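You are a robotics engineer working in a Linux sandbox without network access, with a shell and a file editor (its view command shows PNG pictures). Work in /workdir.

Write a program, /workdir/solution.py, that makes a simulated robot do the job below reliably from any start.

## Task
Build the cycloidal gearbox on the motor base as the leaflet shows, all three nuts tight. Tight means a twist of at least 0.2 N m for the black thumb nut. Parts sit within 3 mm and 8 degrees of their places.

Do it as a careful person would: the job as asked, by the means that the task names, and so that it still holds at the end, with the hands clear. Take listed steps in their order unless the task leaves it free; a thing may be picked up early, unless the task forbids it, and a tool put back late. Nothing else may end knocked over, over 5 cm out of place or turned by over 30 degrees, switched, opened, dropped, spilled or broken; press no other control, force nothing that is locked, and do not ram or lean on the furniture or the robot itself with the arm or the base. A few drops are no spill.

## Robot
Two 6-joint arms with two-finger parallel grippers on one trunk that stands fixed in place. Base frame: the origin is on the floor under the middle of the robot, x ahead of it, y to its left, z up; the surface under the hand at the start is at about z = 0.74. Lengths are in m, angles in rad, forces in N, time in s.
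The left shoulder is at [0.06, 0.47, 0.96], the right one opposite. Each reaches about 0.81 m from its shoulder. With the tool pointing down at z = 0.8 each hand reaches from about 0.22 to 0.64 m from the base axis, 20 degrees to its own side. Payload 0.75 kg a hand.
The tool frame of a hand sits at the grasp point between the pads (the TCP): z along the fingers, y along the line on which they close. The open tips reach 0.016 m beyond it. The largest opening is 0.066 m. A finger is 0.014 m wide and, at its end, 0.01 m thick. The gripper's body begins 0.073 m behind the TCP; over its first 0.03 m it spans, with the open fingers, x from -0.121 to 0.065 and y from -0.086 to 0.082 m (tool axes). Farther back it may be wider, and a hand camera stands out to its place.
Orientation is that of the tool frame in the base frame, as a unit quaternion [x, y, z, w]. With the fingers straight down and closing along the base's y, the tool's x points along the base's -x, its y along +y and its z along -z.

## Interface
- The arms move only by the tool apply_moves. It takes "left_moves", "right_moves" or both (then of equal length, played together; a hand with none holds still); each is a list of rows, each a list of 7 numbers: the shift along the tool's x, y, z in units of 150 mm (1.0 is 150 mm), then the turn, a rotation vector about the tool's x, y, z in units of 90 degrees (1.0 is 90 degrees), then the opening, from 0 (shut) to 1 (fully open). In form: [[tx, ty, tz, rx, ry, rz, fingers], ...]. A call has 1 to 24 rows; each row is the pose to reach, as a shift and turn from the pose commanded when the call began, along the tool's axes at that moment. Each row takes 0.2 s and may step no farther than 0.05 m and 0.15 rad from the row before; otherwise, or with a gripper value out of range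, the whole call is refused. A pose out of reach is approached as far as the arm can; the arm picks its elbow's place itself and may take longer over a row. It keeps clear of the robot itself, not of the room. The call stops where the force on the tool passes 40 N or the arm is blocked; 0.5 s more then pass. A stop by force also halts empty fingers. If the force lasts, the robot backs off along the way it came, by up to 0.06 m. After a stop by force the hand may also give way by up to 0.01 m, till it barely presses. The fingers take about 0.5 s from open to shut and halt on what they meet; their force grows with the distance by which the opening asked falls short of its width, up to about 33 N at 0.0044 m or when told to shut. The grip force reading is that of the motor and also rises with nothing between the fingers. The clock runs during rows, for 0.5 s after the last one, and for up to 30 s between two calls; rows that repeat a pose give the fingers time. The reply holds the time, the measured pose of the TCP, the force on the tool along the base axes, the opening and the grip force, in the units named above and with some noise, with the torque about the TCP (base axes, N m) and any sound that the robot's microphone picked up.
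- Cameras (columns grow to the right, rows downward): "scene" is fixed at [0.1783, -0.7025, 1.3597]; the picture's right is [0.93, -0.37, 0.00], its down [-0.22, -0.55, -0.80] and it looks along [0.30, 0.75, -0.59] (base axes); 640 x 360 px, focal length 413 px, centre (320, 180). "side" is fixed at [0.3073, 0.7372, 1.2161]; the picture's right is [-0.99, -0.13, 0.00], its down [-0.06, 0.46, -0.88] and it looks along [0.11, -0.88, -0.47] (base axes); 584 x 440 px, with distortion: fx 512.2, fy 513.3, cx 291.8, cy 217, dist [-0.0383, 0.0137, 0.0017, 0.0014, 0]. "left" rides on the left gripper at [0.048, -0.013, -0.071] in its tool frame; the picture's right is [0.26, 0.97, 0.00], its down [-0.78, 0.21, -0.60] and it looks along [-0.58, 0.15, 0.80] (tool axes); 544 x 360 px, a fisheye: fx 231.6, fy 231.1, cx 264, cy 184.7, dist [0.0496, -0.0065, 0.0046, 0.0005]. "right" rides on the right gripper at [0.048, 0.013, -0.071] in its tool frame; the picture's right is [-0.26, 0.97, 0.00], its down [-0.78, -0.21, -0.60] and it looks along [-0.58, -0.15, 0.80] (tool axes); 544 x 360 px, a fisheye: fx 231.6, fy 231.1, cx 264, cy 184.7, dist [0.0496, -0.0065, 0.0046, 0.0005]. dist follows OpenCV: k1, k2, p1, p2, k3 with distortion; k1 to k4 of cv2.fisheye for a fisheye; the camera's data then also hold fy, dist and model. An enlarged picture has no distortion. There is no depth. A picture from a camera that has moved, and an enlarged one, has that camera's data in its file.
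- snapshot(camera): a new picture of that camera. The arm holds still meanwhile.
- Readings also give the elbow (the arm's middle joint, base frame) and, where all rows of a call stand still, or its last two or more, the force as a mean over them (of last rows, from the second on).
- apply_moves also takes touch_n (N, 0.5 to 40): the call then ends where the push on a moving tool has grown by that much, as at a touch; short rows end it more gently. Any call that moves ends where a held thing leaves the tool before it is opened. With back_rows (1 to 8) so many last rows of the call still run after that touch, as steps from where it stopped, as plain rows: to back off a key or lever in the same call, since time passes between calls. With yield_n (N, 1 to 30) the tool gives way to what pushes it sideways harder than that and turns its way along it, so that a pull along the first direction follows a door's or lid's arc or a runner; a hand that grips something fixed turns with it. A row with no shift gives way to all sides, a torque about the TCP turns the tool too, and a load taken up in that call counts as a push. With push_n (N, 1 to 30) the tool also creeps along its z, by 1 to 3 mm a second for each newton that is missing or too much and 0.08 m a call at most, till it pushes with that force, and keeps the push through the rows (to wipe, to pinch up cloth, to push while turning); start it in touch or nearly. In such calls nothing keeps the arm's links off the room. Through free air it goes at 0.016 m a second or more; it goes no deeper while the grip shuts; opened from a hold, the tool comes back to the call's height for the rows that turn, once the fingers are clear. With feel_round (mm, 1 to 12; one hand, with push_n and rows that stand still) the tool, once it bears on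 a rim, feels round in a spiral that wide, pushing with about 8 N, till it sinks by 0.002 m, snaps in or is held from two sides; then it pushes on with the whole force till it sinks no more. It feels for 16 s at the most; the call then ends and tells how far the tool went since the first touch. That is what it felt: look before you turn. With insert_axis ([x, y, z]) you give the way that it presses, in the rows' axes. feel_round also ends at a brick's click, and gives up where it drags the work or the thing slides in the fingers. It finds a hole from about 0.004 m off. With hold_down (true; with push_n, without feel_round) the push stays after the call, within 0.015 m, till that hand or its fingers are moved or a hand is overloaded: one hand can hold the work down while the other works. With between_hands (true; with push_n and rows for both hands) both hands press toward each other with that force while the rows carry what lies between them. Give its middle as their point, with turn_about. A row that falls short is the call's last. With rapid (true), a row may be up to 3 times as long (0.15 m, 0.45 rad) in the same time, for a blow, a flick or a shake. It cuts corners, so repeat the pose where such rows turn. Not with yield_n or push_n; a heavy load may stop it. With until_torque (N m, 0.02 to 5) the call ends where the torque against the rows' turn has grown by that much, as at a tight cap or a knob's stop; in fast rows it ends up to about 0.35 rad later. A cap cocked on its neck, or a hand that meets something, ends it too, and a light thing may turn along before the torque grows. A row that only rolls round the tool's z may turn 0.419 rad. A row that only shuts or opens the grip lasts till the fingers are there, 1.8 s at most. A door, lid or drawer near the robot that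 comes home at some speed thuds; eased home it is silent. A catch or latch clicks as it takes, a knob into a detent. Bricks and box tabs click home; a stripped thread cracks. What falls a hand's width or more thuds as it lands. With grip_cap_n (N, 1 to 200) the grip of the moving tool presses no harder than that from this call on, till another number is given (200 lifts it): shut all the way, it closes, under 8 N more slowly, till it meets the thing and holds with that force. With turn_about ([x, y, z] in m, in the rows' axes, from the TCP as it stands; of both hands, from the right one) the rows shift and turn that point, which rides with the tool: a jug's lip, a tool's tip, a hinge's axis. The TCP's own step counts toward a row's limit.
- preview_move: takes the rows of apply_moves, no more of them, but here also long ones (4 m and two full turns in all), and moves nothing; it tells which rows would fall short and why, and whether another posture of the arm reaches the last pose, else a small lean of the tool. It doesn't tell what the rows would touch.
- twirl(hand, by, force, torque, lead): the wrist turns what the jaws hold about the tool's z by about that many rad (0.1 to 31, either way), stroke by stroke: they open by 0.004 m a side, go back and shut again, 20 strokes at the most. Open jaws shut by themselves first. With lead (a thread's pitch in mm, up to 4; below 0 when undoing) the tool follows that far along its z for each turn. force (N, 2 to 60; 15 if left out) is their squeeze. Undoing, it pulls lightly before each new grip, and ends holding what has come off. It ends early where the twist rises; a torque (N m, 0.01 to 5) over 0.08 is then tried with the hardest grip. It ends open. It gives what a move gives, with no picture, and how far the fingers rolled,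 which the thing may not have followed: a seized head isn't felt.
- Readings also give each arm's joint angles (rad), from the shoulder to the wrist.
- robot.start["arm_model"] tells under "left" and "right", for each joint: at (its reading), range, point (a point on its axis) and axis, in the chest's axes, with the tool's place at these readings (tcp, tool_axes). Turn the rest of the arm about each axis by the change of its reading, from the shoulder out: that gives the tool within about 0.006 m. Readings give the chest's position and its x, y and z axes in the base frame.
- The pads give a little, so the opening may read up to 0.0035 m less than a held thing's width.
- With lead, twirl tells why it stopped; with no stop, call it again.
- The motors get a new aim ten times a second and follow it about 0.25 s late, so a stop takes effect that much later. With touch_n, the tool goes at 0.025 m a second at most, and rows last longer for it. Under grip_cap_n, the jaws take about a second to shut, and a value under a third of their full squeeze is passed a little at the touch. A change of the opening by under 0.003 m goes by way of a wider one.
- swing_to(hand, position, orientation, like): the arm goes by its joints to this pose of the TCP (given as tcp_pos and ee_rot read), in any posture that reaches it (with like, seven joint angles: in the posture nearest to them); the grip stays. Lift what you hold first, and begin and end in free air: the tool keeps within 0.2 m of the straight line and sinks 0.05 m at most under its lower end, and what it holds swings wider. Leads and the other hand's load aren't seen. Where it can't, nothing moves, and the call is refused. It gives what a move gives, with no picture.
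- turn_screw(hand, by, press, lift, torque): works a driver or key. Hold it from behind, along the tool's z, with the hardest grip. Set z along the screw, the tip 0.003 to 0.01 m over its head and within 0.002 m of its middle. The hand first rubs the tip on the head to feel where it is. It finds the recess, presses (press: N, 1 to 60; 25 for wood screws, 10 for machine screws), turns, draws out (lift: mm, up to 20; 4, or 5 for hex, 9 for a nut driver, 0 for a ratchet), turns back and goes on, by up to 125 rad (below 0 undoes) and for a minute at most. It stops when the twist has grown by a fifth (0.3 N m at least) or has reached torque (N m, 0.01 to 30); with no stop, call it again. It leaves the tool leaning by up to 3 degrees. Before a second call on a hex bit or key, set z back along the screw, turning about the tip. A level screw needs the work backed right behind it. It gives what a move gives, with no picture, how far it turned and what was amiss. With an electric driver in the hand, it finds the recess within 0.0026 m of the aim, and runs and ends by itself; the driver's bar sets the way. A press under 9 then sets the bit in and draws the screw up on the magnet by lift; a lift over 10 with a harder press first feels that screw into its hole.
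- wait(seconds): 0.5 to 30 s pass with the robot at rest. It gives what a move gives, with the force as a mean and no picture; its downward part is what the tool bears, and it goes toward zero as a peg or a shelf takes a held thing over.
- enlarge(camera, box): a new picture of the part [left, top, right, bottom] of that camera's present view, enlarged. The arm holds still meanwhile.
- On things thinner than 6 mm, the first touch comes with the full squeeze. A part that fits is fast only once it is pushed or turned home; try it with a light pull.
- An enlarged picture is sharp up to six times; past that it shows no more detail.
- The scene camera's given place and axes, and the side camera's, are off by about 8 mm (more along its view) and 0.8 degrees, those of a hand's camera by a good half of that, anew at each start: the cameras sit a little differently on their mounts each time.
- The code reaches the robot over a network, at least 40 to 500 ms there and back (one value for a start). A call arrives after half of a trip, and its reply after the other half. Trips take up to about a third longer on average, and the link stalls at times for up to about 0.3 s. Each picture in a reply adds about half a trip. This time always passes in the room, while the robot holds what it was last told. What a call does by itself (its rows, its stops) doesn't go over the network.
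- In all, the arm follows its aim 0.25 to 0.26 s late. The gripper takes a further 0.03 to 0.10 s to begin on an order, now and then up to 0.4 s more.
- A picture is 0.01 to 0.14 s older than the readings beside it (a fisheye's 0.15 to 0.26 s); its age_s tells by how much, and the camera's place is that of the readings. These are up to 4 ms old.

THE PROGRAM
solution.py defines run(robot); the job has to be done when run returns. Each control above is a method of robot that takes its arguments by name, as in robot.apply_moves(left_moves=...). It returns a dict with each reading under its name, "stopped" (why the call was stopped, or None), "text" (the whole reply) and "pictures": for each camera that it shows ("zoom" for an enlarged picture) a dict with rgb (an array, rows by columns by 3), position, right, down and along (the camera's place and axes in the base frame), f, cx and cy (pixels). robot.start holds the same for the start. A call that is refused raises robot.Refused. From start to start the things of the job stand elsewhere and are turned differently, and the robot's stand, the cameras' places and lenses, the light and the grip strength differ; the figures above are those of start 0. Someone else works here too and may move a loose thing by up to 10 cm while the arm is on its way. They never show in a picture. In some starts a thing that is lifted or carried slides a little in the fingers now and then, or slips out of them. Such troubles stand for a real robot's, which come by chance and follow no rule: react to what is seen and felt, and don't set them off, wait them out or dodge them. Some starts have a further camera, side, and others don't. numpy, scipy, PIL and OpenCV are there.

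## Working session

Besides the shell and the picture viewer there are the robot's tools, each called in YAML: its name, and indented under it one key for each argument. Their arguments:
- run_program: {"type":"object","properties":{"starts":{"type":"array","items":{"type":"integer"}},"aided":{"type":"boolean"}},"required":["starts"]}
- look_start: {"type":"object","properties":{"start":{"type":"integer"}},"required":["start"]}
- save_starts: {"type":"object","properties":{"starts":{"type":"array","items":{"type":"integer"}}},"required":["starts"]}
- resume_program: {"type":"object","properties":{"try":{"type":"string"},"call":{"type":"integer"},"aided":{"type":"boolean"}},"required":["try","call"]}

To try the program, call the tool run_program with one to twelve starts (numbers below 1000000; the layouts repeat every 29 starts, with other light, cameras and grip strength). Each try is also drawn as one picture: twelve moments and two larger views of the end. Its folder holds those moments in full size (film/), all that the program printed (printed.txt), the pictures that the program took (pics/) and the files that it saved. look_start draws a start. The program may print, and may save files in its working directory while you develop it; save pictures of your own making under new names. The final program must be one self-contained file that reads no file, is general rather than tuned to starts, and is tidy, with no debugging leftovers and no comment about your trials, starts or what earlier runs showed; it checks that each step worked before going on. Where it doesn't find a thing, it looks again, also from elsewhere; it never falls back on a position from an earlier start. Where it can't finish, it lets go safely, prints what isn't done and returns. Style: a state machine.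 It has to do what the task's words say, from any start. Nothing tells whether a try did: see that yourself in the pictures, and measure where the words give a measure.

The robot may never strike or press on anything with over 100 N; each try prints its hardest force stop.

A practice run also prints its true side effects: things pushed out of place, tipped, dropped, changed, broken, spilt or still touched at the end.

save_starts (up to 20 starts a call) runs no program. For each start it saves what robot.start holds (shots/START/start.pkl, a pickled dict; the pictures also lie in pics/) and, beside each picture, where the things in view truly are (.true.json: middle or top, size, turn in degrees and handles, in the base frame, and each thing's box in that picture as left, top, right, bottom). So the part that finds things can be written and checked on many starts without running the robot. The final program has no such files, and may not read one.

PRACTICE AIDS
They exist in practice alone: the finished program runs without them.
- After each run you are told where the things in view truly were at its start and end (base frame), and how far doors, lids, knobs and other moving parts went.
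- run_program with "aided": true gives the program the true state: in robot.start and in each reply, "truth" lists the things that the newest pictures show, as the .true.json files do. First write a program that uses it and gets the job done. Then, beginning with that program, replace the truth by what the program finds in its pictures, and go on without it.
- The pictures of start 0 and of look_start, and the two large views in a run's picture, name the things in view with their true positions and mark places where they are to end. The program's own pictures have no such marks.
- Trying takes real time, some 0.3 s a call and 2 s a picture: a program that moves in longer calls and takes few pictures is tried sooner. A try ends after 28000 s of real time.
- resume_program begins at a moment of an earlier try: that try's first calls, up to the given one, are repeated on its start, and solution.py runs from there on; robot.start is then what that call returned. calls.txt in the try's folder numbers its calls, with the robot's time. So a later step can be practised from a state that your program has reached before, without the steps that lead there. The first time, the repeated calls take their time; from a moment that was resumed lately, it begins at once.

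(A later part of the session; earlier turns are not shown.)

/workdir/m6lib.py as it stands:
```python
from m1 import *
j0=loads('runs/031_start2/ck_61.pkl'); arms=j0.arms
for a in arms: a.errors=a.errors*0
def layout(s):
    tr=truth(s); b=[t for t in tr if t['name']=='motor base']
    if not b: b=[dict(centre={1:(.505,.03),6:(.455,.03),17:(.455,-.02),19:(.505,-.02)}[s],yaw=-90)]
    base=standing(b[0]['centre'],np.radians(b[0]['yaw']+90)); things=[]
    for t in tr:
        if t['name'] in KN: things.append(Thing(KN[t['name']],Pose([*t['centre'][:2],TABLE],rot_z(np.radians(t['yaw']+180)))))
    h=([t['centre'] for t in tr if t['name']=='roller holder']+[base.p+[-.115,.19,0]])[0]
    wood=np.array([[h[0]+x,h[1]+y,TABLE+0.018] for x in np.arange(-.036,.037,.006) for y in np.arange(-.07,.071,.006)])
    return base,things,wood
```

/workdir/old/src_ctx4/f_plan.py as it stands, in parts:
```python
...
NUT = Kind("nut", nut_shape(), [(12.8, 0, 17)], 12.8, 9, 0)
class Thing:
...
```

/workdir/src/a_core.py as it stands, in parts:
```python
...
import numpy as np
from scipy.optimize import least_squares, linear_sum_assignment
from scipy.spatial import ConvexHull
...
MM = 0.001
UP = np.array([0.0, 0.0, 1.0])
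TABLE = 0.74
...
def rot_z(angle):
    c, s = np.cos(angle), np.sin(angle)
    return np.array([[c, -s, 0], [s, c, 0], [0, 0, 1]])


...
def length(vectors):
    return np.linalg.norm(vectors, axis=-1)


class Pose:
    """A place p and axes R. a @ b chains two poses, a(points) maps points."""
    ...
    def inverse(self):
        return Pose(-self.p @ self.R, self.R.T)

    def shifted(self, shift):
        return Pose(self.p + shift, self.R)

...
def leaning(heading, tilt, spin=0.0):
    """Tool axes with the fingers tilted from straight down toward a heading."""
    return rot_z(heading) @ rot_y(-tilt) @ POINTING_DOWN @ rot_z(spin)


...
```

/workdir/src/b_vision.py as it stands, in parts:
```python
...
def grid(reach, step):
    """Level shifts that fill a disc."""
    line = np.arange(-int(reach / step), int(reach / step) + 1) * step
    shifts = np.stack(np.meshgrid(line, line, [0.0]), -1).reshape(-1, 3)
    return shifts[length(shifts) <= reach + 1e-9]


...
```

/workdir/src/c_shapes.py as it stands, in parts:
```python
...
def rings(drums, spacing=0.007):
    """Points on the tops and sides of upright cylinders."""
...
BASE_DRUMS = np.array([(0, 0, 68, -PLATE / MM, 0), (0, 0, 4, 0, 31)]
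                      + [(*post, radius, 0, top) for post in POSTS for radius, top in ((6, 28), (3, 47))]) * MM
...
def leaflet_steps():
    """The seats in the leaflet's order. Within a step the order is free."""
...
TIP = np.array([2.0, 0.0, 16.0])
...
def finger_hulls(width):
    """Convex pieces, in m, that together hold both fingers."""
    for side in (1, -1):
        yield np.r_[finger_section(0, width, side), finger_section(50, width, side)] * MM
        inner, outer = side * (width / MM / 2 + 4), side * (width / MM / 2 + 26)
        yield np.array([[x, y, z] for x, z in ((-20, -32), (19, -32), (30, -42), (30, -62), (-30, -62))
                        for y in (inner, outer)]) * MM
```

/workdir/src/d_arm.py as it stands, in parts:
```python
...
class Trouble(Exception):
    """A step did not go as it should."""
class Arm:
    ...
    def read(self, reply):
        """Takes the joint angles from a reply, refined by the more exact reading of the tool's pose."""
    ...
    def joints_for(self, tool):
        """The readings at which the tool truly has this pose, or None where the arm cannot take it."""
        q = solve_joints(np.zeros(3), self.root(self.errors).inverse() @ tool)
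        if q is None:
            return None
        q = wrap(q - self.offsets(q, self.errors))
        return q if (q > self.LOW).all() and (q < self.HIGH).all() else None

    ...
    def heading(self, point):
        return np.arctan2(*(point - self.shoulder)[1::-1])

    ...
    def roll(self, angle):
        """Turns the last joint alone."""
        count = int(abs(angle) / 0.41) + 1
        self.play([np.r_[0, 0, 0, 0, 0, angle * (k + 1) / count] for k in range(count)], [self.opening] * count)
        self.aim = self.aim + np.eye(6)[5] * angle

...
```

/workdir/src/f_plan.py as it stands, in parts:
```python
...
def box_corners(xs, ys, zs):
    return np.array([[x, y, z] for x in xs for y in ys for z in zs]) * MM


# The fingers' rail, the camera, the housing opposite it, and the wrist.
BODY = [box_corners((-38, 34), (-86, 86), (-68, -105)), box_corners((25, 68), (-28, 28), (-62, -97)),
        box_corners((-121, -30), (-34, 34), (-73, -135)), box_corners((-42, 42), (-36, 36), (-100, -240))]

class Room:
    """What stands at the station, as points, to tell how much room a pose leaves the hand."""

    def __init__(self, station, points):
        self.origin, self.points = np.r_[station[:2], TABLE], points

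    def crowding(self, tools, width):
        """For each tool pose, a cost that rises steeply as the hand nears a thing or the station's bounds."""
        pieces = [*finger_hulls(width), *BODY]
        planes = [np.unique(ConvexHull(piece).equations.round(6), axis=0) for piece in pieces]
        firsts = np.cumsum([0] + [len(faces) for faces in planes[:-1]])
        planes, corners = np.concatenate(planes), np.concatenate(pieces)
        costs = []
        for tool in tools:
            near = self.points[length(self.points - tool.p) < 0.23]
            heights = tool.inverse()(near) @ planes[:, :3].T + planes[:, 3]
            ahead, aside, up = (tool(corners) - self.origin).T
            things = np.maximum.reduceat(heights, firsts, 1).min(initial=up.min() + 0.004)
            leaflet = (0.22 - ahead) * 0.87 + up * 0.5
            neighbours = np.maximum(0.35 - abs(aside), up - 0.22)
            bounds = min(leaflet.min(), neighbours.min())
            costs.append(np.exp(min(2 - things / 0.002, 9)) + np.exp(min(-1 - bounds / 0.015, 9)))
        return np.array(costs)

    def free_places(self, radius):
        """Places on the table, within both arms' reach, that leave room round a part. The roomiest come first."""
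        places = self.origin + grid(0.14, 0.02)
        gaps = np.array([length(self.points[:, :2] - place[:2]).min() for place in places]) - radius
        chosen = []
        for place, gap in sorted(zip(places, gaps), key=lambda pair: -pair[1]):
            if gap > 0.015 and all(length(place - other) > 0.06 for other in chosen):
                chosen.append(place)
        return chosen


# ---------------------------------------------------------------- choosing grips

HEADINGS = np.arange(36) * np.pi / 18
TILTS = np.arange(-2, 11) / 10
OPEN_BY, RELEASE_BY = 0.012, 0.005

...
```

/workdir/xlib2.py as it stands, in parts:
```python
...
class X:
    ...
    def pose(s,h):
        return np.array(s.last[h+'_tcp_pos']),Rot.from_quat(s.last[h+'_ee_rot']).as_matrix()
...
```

View /tmp/a.png

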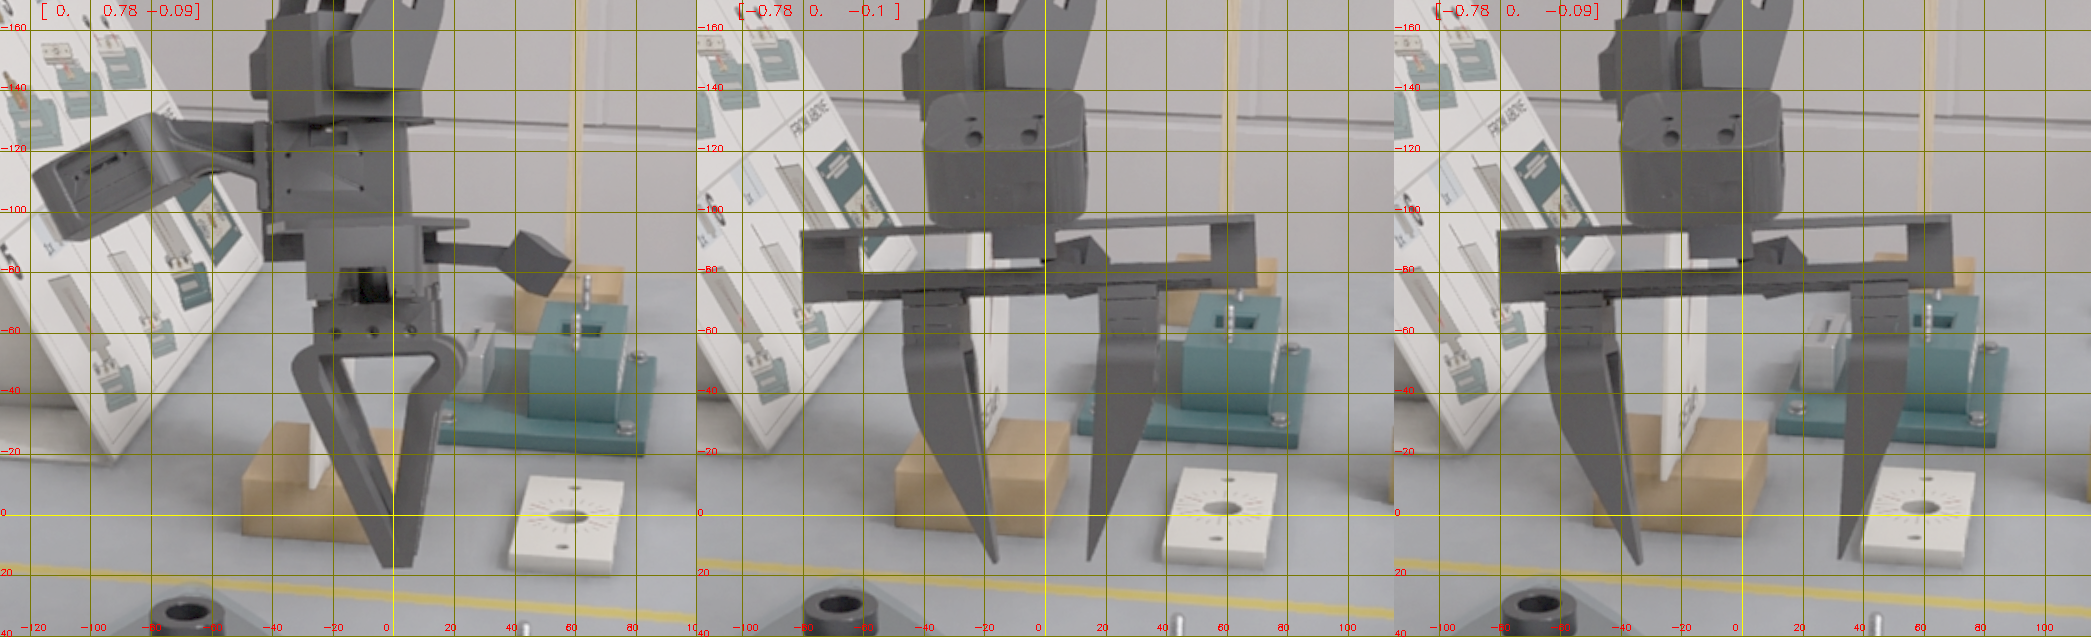

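```bash
cd /workdir; python3 - <<'EOF'
p='src/f_plan.py'; s=open(p).read()
a=s.index('BODY = ['); b=s.index('class Room')
s=s[:a]+'''BODY = [np.r_[box_corners((-20, 20), (-76, 76), (-72, -98)), box_corners((-36, 34), (-50, 50), (-94, -98))],
        box_corners((20, 67), (-24, 24), (-71, -95)), box_corners((-115, -30), (-28, 28), (-85, -135)),
        box_corners((-38, 32), (-32, 32), (-98, -240))]


'''+s[b:]
open(p,'w').write(s)
p='src/c_shapes.py'; s=open(p).read()
s=s.replace('''side * (width / MM / 2 + 26)
        yield np.array([[x, y, z] for x, z in ((-20, -32), (19, -32), (30, -42), (30, -62), (-30, -62))''','''side * (width / MM / 2 + 25)
        yield np.array([[x, y, z] for x, z in ((-20, -32), (19, -32), (31, -43), (31, -53), (21, -72), (-21, -72), (-28, -50))''')
open(p,'w').write(s)
EOF
python3 n1.py | grep -v "base only"
```

```text
start 6 cam [0.577 0.021] rel [ 0.122 -0.009] near []
    all right cost 18.6 awk 3.1 tilt 1.0 head 73 radial 44 [ 0.6   1.19  0.89  1.29  0.58 -1.64] [10. 11. 13. 25. -1. 10. 30. 33.]
    all left cost 2.3 awk 1.6 tilt 0.7 head -77 radial -41 [-0.57  1.16  0.78 -0.68  0.79  1.16] [13. 18.  8.  9.  5. 14. 27. 25.]
start 8 roller [ 0.642 -0.014] rel [0.187 0.056] near [('roller', [-0.051, 0.077]), ('flange', [-0.071, -0.016])]
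    all right cost 55.0 awk 2.5 tilt 0.9 head 48 radial 38 [ 0.61  1.17  0.81  0.58  0.32 -0.69] [ 3. -4. 26. 34. 12. 14. 42. 19.]
start 9 cam [ 0.567 -0.035] rel [0.112 0.035] near []
    all right cost 21.2 awk 2.2 tilt 0.8 head 89 radial 41 [ 0.51  1.18  0.78  0.89  0.93 -1.51] [ 4.  3. 13. 10. -2.  2. 21. 11.]
    all left cost 6.3 awk 1.4 tilt 0.7 head -51 radial -45 [-0.76  1.16  0.78 -0.17  0.52  0.25] [13. 31.  2.  1.  4.  1. 33. 23.]
start 14 nut [ 0.567 -0.014] rel [ 0.112 -0.044] near []
    all right cost 1.1 awk 0.8 tilt 0.6 head 62 radial 42 [ 0.66  1.09  0.88  0.39  0.65 -0.67] [ 7.  8. 11. 44.  8. 28. 34. 36.]
    all left cost 2813.5 awk 2.2 tilt 0.9 head -68 radial -44 [-0.64  1.11  1.   -1.14  0.47  1.46] [ 10.  29.  -1. -10. -12.  -4.   3.  -4.]
start 15 roller [0.607 0.075] rel [ 0.102 -0.005] near [('disc', [0.065, 0.006])]
    all left cost 11.3 awk 2.3 tilt 0.8 head -84 radial -36 [-0.43  1.19  0.72 -0.86  0.96  1.45] [25. 39.  1. -0. 10. 23. 33. 35.]
start 15 disc [0.672 0.081] rel [0.167 0.001] near [('roller', [-0.065, -0.006])]
    all left cost 7.1 awk 2.1 tilt 0.8 head -49 radial -32 [-0.49  1.19  0.76 -0.57  0.5   0.77] [16. 40. 10.  6.  1. 34. 46. 27.]
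start 16 roller [ 0.593 -0.045] rel [0.138 0.025] near []
    all right cost 2.3 awk 2.2 tilt 0.8 head 83 radial 39 [ 0.49  1.18  0.74  0.85  0.9  -1.4 ] [24. 30. 26. 51. 10. 35. 41. 41.]
    all left cost 6.8 awk 2.5 tilt 0.9 head -37 radial -44 [-0.8   1.17  0.81  0.44  0.29 -0.52] [26. 31.  8.  1.  3.  5. 34.  9.]
start 18 roller [ 0.601 -0.026] rel [0.146 0.044] near [('flange', [0.01, -0.096])]
    all right cost 19.7 awk 1.0 tilt 0.6 head 47 radial 39 [ 0.66  1.12  0.77  0.15  0.67 -0.25] [19. 10. 22. 27.  1. -2. 58. -1.]
    all left cost 2.0 awk 1.9 tilt 0.8 head -43 radial -43 [-0.74  1.17  0.76 -0.02  0.41  0.02] [26. 51. 20. 28. 10. 40. 42. 32.]
```

```bash
cd /workdir; python3 - <<'EOF'
p='src/f_plan.py'; s=open(p).read()
a=s.index('class Room')
s=s[:a]+'''class Room:
    """What stands at the station, as points."""

    def __init__(self, station, points):
        self.origin, self.points = np.r_[station[:2], TABLE], points

    def free_places(self, radius):
        """Places on the table that leave room round a part, the handiest first."""
        places = self.origin + grid(0.24, 0.02)
        places = places[abs(places[:, 0] - self.origin[0] + 0.02) < 0.17 - radius / 2]
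        gaps = np.array([length(self.points[:, :2] - place[:2]).min() for place in places]) - radius
        chosen = []
        for k in np.argsort(length(places[:, :2] - [0.33, 0]) - 5 * np.minimum(gaps, 0.04)):
            if gaps[k] > 0.015 and all(length(places[k] - other) > 0.07 for other in chosen):
                chosen.append(places[k])
        return chosen


class Hand:
    """The hand's bulk at one opening."""

    def __init__(self, width):
        pieces = [*finger_hulls(width), *BODY]
        planes = [np.unique(ConvexHull(piece).equations.round(6), axis=0) for piece in pieces]
        self.firsts = np.cumsum([0] + [len(faces) for faces in planes[:-1]])
        self.planes, self.corners = np.concatenate(planes), np.concatenate(pieces)

    def crowding(self, room, tool):
        """A cost that rises steeply as the hand nears a thing, the table or the station's bounds."""
        points = tool.inverse()(room.points)
        near = points[(abs(points - [-0.02, 0, -0.11]) < [0.11, 0.09, 0.14]).all(1)]
        ahead, aside, up = (tool(self.corners) - room.origin).T
        heights = near @ self.planes[:, :3].T + self.planes[:, 3]
        things = np.maximum.reduceat(heights, self.firsts, 1).min(initial=min(up.min() + 0.004, 0.014))
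        leaflet = (0.22 - ahead) * 0.87 + up * 0.5
        neighbours = np.maximum(0.35 - abs(aside), up - 0.22)
        bounds = min(leaflet.min(), neighbours.min())
        return np.exp(min(2 - things / 0.002, 9)) + np.exp(min(-1 - bounds / 0.015, 9))


# ---------------------------------------------------------------- choosing grips

HEADINGS = np.arange(36) * np.pi / 18
TILTS = np.arange(-2, 11) / 10
OPEN_BY, RELEASE_BY = 0.012, 0.005
REGRIP_COST = 1.5


def grip_on(kind, heading, tilt, rise=0.0):
    """The tool's pose in the axes of the part that it grips."""
    axes = leaning(heading, tilt)
    return Pose(UP * (kind.grip_height + 0.003 * abs(tilt) + rise) - axes @ TIP * MM, axes)


def spun(steps):
    return Pose(R=rot_z(HEADINGS[steps]))


class Stance:
    """A part at one pose, with the cost of each grip on it by arm, tilt and heading.

    onward is what it costs to go on from here, for each turn that the part may be put down in."""

    def __init__(self, arms, room, kind, pose, is_seat=False):
        self.room, self.pose, self.is_seat = room, pose, is_seat
        self.hand = Hand(kind.grip_width + (RELEASE_BY if is_seat else OPEN_BY))
        grips = [[grip_on(kind, heading, tilt) for heading in HEADINGS] for tilt in TILTS]
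        self.costs = np.array([[[self.cost(arm, grip) for grip in row] for row in grips] for arm in arms])
        self.onward = np.where(np.arange(len(HEADINGS)) * kind.symmetry % len(HEADINGS) == 0, 0, np.inf)

    def cost(self, arm, grip):
        tool = self.pose @ grip
        strain = arm.strain(tool)
        if strain == np.inf:
            return strain
        slant = np.arccos(np.clip(-tool.R[2, 2], -1, 1))
        poor_view = 2 * slant ** 2 + 2 * max(0, tool.R[2, 0]) + 25 * self.is_seat * max(0, slant - 0.4) ** 2
        return strain + 0.3 * arm.strain(tool.shifted(UP * 0.07)) + poor_view + self.hand.crowding(self.room, tool)

    def turned(self, steps):
        """The costs for the part turned by so many heading steps."""
        return np.roll(self.costs, -steps, -1)

    def prospects(self):
        """For each grip, the least cost of putting the part here and going on."""
        return np.min([self.turned(steps) + cost for steps, cost in enumerate(self.onward)], 0)


class Route:
    """Where a part may be carried: to its seat, or where that is awkward to a stop on the table for a new grip."""

    def __init__(self, arms, room, kind, seat):
        self.arms, self.room, self.kind = arms, room, kind
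        self.seat = Stance(arms, room, kind, seat, is_seat=True)
        self.ends, self.has_stops = [self.seat], False

    def add_stops(self):
        for place in [] if self.has_stops else self.room.free_places(self.kind.radius)[:6]:
            stop, prospects = Stance(self.arms, self.room, self.kind, Pose(place)), self.seat.prospects()
            stop.onward = [REGRIP_COST + min((stop.turned(k) + prospects).min(), 99) for k in range(len(HEADINGS))]
            self.ends.append(stop)
        self.has_stops = True

    def choose_grip(self, start):
        """The arm and the grip to take the part with."""
        if (start.costs + self.seat.prospects()).min() > 3:
            self.add_stops()
        ways = [(start.costs + end.turned(steps) + cost, end, steps) for end in self.ends for steps, cost in enumerate(end.onward)]
        costs, end, steps = min(ways, key=lambda way: way[0].min(), default=(np.array(np.inf), None, 0))
        if costs.min() == np.inf:
            raise Trouble("the %s is out of reach" % self.kind.name)
        which, row, column = np.unravel_index(costs.argmin(), costs.shape)
        arm, first = self.arms[which], np.array([HEADINGS[column], TILTS[row], 0.0])

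        def total(x):
            grip = grip_on(self.kind, *x)
            return min(start.cost(arm, grip) + end.cost(arm, spun(steps) @ grip) + 200 * x[2], 1e5)

        highest = self.kind.height - self.kind.grip_height - 0.007
        best = minimize(total, first, method="Nelder-Mead", bounds=[(None, None), (None, None), (0, highest)],
                        options={"initial_simplex": first + np.r_[[[0, 0, 0]], np.diag([0.08, 0.05, highest / 2])], "maxfev": 80})
        if best.fun > 60:
            raise Trouble("there is no room to grip the %s" % self.kind.name)
        return arm, grip_on(self.kind, *best.x)

    def choose_goal(self, arm, grip):
        """For the grip as it turned out: the stance to go to, and the part's turn there."""
        for _ in range(2):
            ways = [(end.cost(arm, spun(steps) @ grip) + cost, end, spun(steps))
                    for end in self.ends for steps, cost in enumerate(end.onward) if cost < np.inf]
            cost, end, spin = min(ways, key=lambda way: way[0], default=(np.inf, None, None))
            if cost < 5:
                break
            self.add_stops()
        if cost > 200:
            raise Trouble("there is no place to put the %s" % self.kind.name)
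        return end, spin


def screwing_pose(arms, centre):
    """The arm, and its most upright tool pose, to spin a nut with the wrist alone."""
    ways = []
    for arm, tilt in itertools.product(arms, np.arange(0, 0.6, 0.02)):
        tool = Pose(centre, leaning(arm.heading(centre), tilt))
        tool = tool.shifted(-0.009 * tool.R[:, 2])
        ways.append((arm.strain(tool) + arm.strain(tool.shifted(UP * 0.025)) + 20 * tilt ** 2, arm, tool))
    return min(ways, key=lambda way: way[0])[1:]
'''
open(p,'w').write(s)
EOF
sed -i 's/import least_squares, linear_sum_assignment/import least_squares, linear_sum_assignment, minimize/; /^import copy/d' src/a_core.py
cat > m6.py <<'EOF'
from m6lib import *
def tl(g): return np.arccos(np.clip(-g.R[2,2],-1,1))
for s in map(int,sys.argv[1:]):
    base,loose,wood=layout(s); built=[]; out=[]; t0=time.time()
    def room(*but): return Room(base.p,np.concatenate([base(rings(BASE_DRUMS)),wood]+[t.points() for t in loose if t not in but]+[base(t.points()) for t in built]))
    for seats in leaflet_steps():
        while seats:
            kind=seats[0].kind; things=[t for t in loose if t.kind is kind]
            S=[Stance(arms,room(t),kind,t.pose) for t in things]; E=[Route(arms,room(),kind,base@x.pose) for x in seats]
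            C=np.array([[min((a.costs+b.seat.prospects()).min(),6)+0.01*min(a.costs.min(),99) for b in E] for a in S]); r,c=linear_sum_assignment(C); k=C[r,c].argmin(); t,x=things[r[k]],seats[c[k]]
            st,R=S[r[k]],E[c[k]]; o=kind.name[:2]
            for _ in range(3):
                try: arm,g=R.choose_grip(st); end,spin=R.choose_goal(arm,g)
                except Trouble as e: o+='!!'+str(e); break
                o+='%s%.1f/%.1f+%.1f'%(arm.name[0].upper(),tl(g),st.cost(arm,g),end.cost(arm,spin@g))
                if end.is_seat: break
                t.pose=end.pose@spin; st=Stance(arms,room(t),kind,t.pose); o+='>'
            if kind is NUT: a,tool=screwing_pose(arms,base(x.pose.p+UP*0.0115)); o+='[%s%.2f q2 %.2f]'%(a.name[0],tl(tool),a.joints_for(tool)[2])
            out.append(o); loose.remove(t); seats.remove(x); built.append(Thing(kind,x.pose))
    print(s,base.p[:2],' '.join(out),'t%.0f'%(time.time()-t0),flush=True)
EOF
sed -i 's/{1:(.505,.03),6:(.455,.03),17:(.455,-.02),19:(.505,-.02)}/{1:(.455,-.17),6:(.455,.03),17:(.405,.03),19:(.505,-.07)}/' m6lib.py
(python3 m6.py 0 1 2 3 4 5 6 7 8 9 > /tmp/o1 2>&1 &  python3 m6.py 10 11 12 13 14 15 16 17 18 19  > /tmp/o2 2>&1; wait); cat /tmp/o1 /tmp/o2
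```

```text
0 [ 0.405 -0.02 ] caL0.4/0.9+1.2 roR0.0/0.0+0.0 roL0.1/0.0+0.1 roL0.1/0.1+0.0 roL0.2/0.1+0.2 roL0.3/0.3+0.3 roL0.0/0.3+0.2 roR0.5/0.8+0.9 diL0.2/0.1+0.7 flL0.2/0.1+0.1 coR0.1/0.1+0.1 nuR0.0/0.1+0.0[r0.00 q2 1.27] nuR0.2/0.1+0.1[l0.00 q2 1.05] nuR0.2/0.3+0.2[r0.16 q2 0.78] t46
1 [ 0.455 -0.17 ] caL0.8/4.1+1.8>R0.0/0.0+0.2 roR0.0/0.0+0.0 roR0.0/0.0+0.0 roR0.0/0.0+0.0 roR0.2/0.1+0.1 roR0.3/0.2+0.4 roR0.6/1.8+1.7 roL0.2/1.4+0.7>R0.0/0.0+0.2 diR0.4/0.4+1.1 flR0.5/1.0+1.0 coR0.0/0.0+0.1 nuR0.0/0.0+0.0[r0.00 q2 1.64] nuR0.0/0.0+0.0[r0.00 q2 1.29] nuR0.2/0.3+0.1[r0.00 q2 1.04] t65
2 [0.455 0.03 ] caL0.2/0.2+0.4 roL0.0/0.0+0.0 roL0.1/0.0+0.1 roL0.0/0.0+0.1 roL0.2/0.1+0.1 roR0.2/0.2+0.3 roL0.3/0.3+0.3 roL0.5/1.4+1.0 diL0.2/0.2+0.8 flL0.5/0.8+0.7 coR0.3/0.3+0.4 nuL0.0/0.0+0.0[l0.00 q2 1.10] nuR0.1/0.1+0.1[r0.08 q2 0.86] nuR0.6/1.4+1.4[l0.26 q2 0.71] t37
3 [ 0.455 -0.02 ] caR0.2/0.2+0.4 roR0.1/0.0+0.1 roR0.1/0.0+0.1 roL0.2/0.1+0.1 roR0.2/0.1+0.2 roL0.2/0.1+0.2 roL0.1/0.1+0.3 roL0.3/0.2+0.5 diL0.5/1.8+1.8 flL0.4/0.4+0.3 coR0.5/1.3+0.7 nuR0.0/0.0+0.0[r0.00 q2 1.05] nuL0.3/0.2+0.2[l0.06 q2 0.90] nuR0.4/0.3+0.4[r0.28 q2 0.67] t41
4 [0.455 0.03 ] caL0.2/0.1+0.2>L0.2/0.1+0.4 roL0.0/0.0+0.0 roL0.1/0.0+0.1 roL0.0/0.0+0.1 roL0.2/0.2+0.2 roR0.5/0.9+0.8 roL0.3/2.2+1.4 roL0.8/2.2+1.5>R0.2/0.1+0.3 diL0.2/0.1+0.7 flL0.2/0.1+0.1 coR0.3/0.3+0.4 nuL0.0/0.0+0.0[l0.00 q2 1.10] nuR0.1/0.3+0.1[r0.08 q2 0.86] nuR0.5/0.6+1.0[l0.26 q2 0.71] t45
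5 [ 0.455 -0.07 ] caL0.0/0.8+0.0>R0.1/0.0+0.2 roR0.0/0.0+0.0 roR0.1/0.0+0.1 roR0.0/0.0+0.1 roR0.2/0.1+0.3 roL0.3/0.3+0.5 roL0.4/0.3+0.5 roL0.3/0.2+0.5 diL0.4/0.7+1.6 flR0.4/0.9+0.5 coR0.1/0.0+0.1 nuR0.1/0.1+0.1[r0.08 q2 0.86] nuR0.2/0.1+0.2[r0.16 q2 0.78] nuR0.0/0.4+0.0[r0.00 q2 1.29] t44
6 [0.455 0.03 ] caL0.7/1.8+1.3>L0.2/0.1+0.4 roL0.0/0.0+0.0 roL0.1/0.0+0.1 roL0.0/0.0+0.1 roL0.1/0.1+0.1 roL0.2/0.1+0.2 roR0.2/0.1+0.3 roL0.4/0.4+1.1 diL0.3/2.0+1.9 flL0.2/0.1+0.1 coR0.3/0.3+0.4 nuL0.0/0.0+0.0[l0.00 q2 1.10] nuL0.3/0.2+0.3[l0.26 q2 0.71] nuR0.1/0.7+0.6[r0.08 q2 0.86] t51
7 [0.455 0.03 ] caL0.1/0.3+0.4 roL0.1/0.0+0.0 roL0.1/0.0+0.1 roL0.0/0.0+0.1 roL0.2/0.1+0.1 roL0.2/0.1+0.2 roR0.2/0.1+0.3 roL0.3/0.2+0.6 diL0.2/0.1+0.7 flL0.2/0.2+0.1 coR0.3/0.4+0.4 nuL0.3/0.3+0.2[l0.00 q2 1.10] nuR0.5/0.5+1.0[l0.26 q2 0.71] nuR0.1/1.0+0.6[r0.08 q2 0.86] t37
8 [ 0.455 -0.07 ] caL0.2/0.2+0.1>R0.0/0.2+0.2 roR0.0/0.0+0.0 roR0.1/0.0+0.1 roR0.2/0.4+0.3 roL0.4/0.3+0.5 roL0.3/0.2+0.5 roL0.5/0.5+0.9 roR1.0/4.4+2.4>R0.2/0.1+0.4 diR0.0/0.0+0.7 flL0.6/1.7+2.0 coR0.0/0.1+0.1 nuR0.0/0.1+0.0[r0.00 q2 1.29] nuR0.1/0.1+0.1[r0.08 q2 0.86] nuR0.2/0.1+0.2[r0.16 q2 0.78] t52
9 [ 0.455 -0.07 ] caL0.7/2.5+1.2>R0.0/0.0+0.2 roR0.0/0.0+0.0 roR0.1/0.0+0.1 roL0.3/0.2+0.5 roL0.4/0.3+0.5 roL0.3/0.4+0.5 roL0.2/1.2+0.4>R0.0/0.0+0.1 roL0.6/2.4+2.0 diL0.4/0.5+1.5 flR0.3/0.3+0.2 coR0.1/0.1+0.1 nuR0.2/0.1+0.2[r0.16 q2 0.78] nuR0.0/0.3+0.0[r0.00 q2 1.29] nuL0.2/0.1+0.2[r0.08 q2 0.86] t51
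10 [0.455 0.03 ] caL0.1/0.4+0.4 roL0.1/0.0+0.1 roL0.0/0.2+0.1 roL0.0/0.2+0.1 roL0.1/0.0+0.1 roL0.5/0.7+0.6 roL0.4/0.9+0.6 roL0.2/1.5+1.7 diR0.5/1.1+1.2 flR0.3/0.3+0.4 coR0.3/0.4+0.4 nuL0.2/0.1+0.1[l0.00 q2 1.10] nuL0.4/0.4+0.4[l0.26 q2 0.71] nuR0.1/0.7+0.2[r0.08 q2 0.86] t41
11 [ 0.405 -0.02 ] caL0.2/0.1+0.4 roR0.0/0.0+0.0 roL0.1/0.0+0.0 roR0.1/0.0+0.1 roL0.0/0.0+0.2 roL0.2/0.1+0.1 roL0.2/0.1+0.2 roL0.4/0.4+0.4 diL0.2/0.1+1.0 flR0.5/0.8+0.8 coR0.1/0.0+0.1 nuL0.0/0.0+0.0[l0.00 q2 1.05] nuR0.0/0.0+0.0[r0.00 q2 1.27] nuR0.2/0.1+0.2[r0.16 q2 0.78] t46
12 [0.405 0.08 ] caL0.3/0.4+1.0 roL0.0/0.0+0.0 roL0.0/0.0+0.1 roL0.1/0.0+0.1 roL0.0/0.0+0.0 roL0.0/0.2+0.1 roL0.2/1.2+0.5 roL0.2/1.4+0.5 diL0.1/0.0+0.7 flL0.1/1.2+0.2 coR0.4/0.3+0.5 nuL0.3/0.3+0.2[l0.02 q2 0.92] nuR0.2/1.2+0.8[l0.00 q2 1.05] nuR0.5/1.6+1.1[l0.00 q2 1.53] t45
13 [ 0.455 -0.12 ] caR0.0/0.2+0.4 roR0.0/0.0+0.0 roR0.2/0.1+0.1 roR0.4/0.5+0.4 roR0.5/1.0+0.6 roL0.4/0.5+1.5 roL0.0/0.0+0.0>R0.0/0.0+0.1 roL0.0/0.5+0.0>R0.0/0.0+0.0 diL0.3/0.2+0.2>R0.2/0.2+0.8 flR0.0/0.0+0.0 coR0.0/0.0+0.0 nuR0.0/0.0+0.0[r0.00 q2 1.04] nuR0.0/0.1+0.0[r0.00 q2 1.48] nuR0.2/0.1+0.1[r0.06 q2 0.89] t50
14 [0.455 0.03 ] caL0.2/0.1+0.4 roL0.1/0.0+0.1 roL0.1/0.0+0.1 roL0.0/0.1+0.1 roR0.2/0.1+0.4 roL0.2/0.4+0.3 roL0.3/2.1+0.9 roL0.8/5.4+1.8>R0.3/0.2+0.5 diL0.3/0.3+1.1 flL0.4/0.7+0.3 coR0.3/0.3+0.4 nuL0.0/0.0+0.0[l0.00 q2 1.10] nuR0.1/0.1+0.1[r0.08 q2 0.86] nuR0.5/1.3+1.2[l0.26 q2 0.71] t45
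15 [0.505 0.08 ] caL0.2/0.3+0.6 roL0.0/0.0+0.0 roL0.1/0.0+0.1 roL0.1/0.1+0.1 roL0.3/0.2+0.2 roL0.0/0.6+0.2 roL0.8/2.3+1.6>L0.2/0.1+0.4 roL0.9/5.4+1.9>L0.2/0.1+0.3 diL0.8/4.3+1.6>L0.2/0.1+0.7 flL0.2/0.1+0.1 coR0.6/1.2+2.5 nuL0.0/0.0+0.0[l0.00 q2 1.09] nuL0.5/0.7+0.6[l0.28 q2 0.70] nuR0.5/2.3+0.7[l0.16 q2 0.77] t43
16 [ 0.455 -0.07 ] caR0.0/0.1+0.2 roR0.0/0.0+0.0 roL0.4/0.3+0.5 roL0.3/0.3+0.6 roR0.4/0.5+0.6 roL0.4/0.6+0.9 roL0.5/0.8+1.2 roR0.8/2.2+1.6>R0.0/0.0+0.1 diL0.4/0.5+1.5 flL0.4/0.4+0.8 coR0.1/0.0+0.1 nuR0.0/0.0+0.0[r0.00 q2 1.29] nuR0.1/0.1+0.1[r0.08 q2 0.86] nuR0.2/0.1+0.2[r0.16 q2 0.78] t44
17 [0.405 0.03 ] caR0.2/0.3+0.4 roL0.0/0.0+0.0 roR0.1/0.0+0.1 roL0.1/0.0+0.1 roL0.0/0.1+0.1 roL0.3/0.2+0.2 roR0.3/0.3+0.4 roL0.9/10.4+2.2>L0.1/0.0+0.2 diL0.1/0.0+0.7 flR0.4/0.5+0.4 coR0.2/0.5+0.3 nuR0.0/0.2+0.0[r0.00 q2 0.98] nuL0.4/0.4+0.3[l0.14 q2 0.82] nuR0.3/0.5+0.4[l0.00 q2 1.32] t54
18 [ 0.455 -0.07 ] caR0.1/0.1+0.5 roR0.0/0.0+0.0 roR0.0/0.0+0.0 roR0.1/0.0+0.1 roR0.0/0.0+0.1 roR0.3/0.2+0.1 roL0.3/0.3+0.6 roL0.8/2.0+1.5>R0.2/0.1+0.4 diL0.3/0.5+0.3>R0.0/0.0+0.7 flR0.4/0.4+0.3 coR0.1/0.0+0.1 nuR0.1/0.1+0.1[r0.08 q2 0.86] nuR0.2/0.1+0.2[r0.16 q2 0.78] nuR0.0/0.6+0.0[r0.00 q2 1.29] t47
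19 [ 0.505 -0.07 ] caL0.0/0.2+0.1>R0.2/0.1+0.4 roR0.1/0.0+0.1 roR0.4/0.4+0.5 roL0.4/0.9+1.3 roL0.5/0.5+1.0 roR0.5/1.2+1.0 roL0.1/0.9+0.2>R0.3/0.2+0.5 roL0.0/0.8+0.0>R0.1/0.0+0.1 diL0.7/1.6+1.2>R0.2/0.1+0.8 flL0.1/0.0+0.0>R0.2/0.1+0.1 coR0.4/0.6+0.5 nuR0.0/0.0+0.0[r0.00 q2 1.03] nuR0.3/0.2+0.2[r0.18 q2 0.73] nuR0.4/0.3+0.4[r0.30 q2 0.67] t53
```

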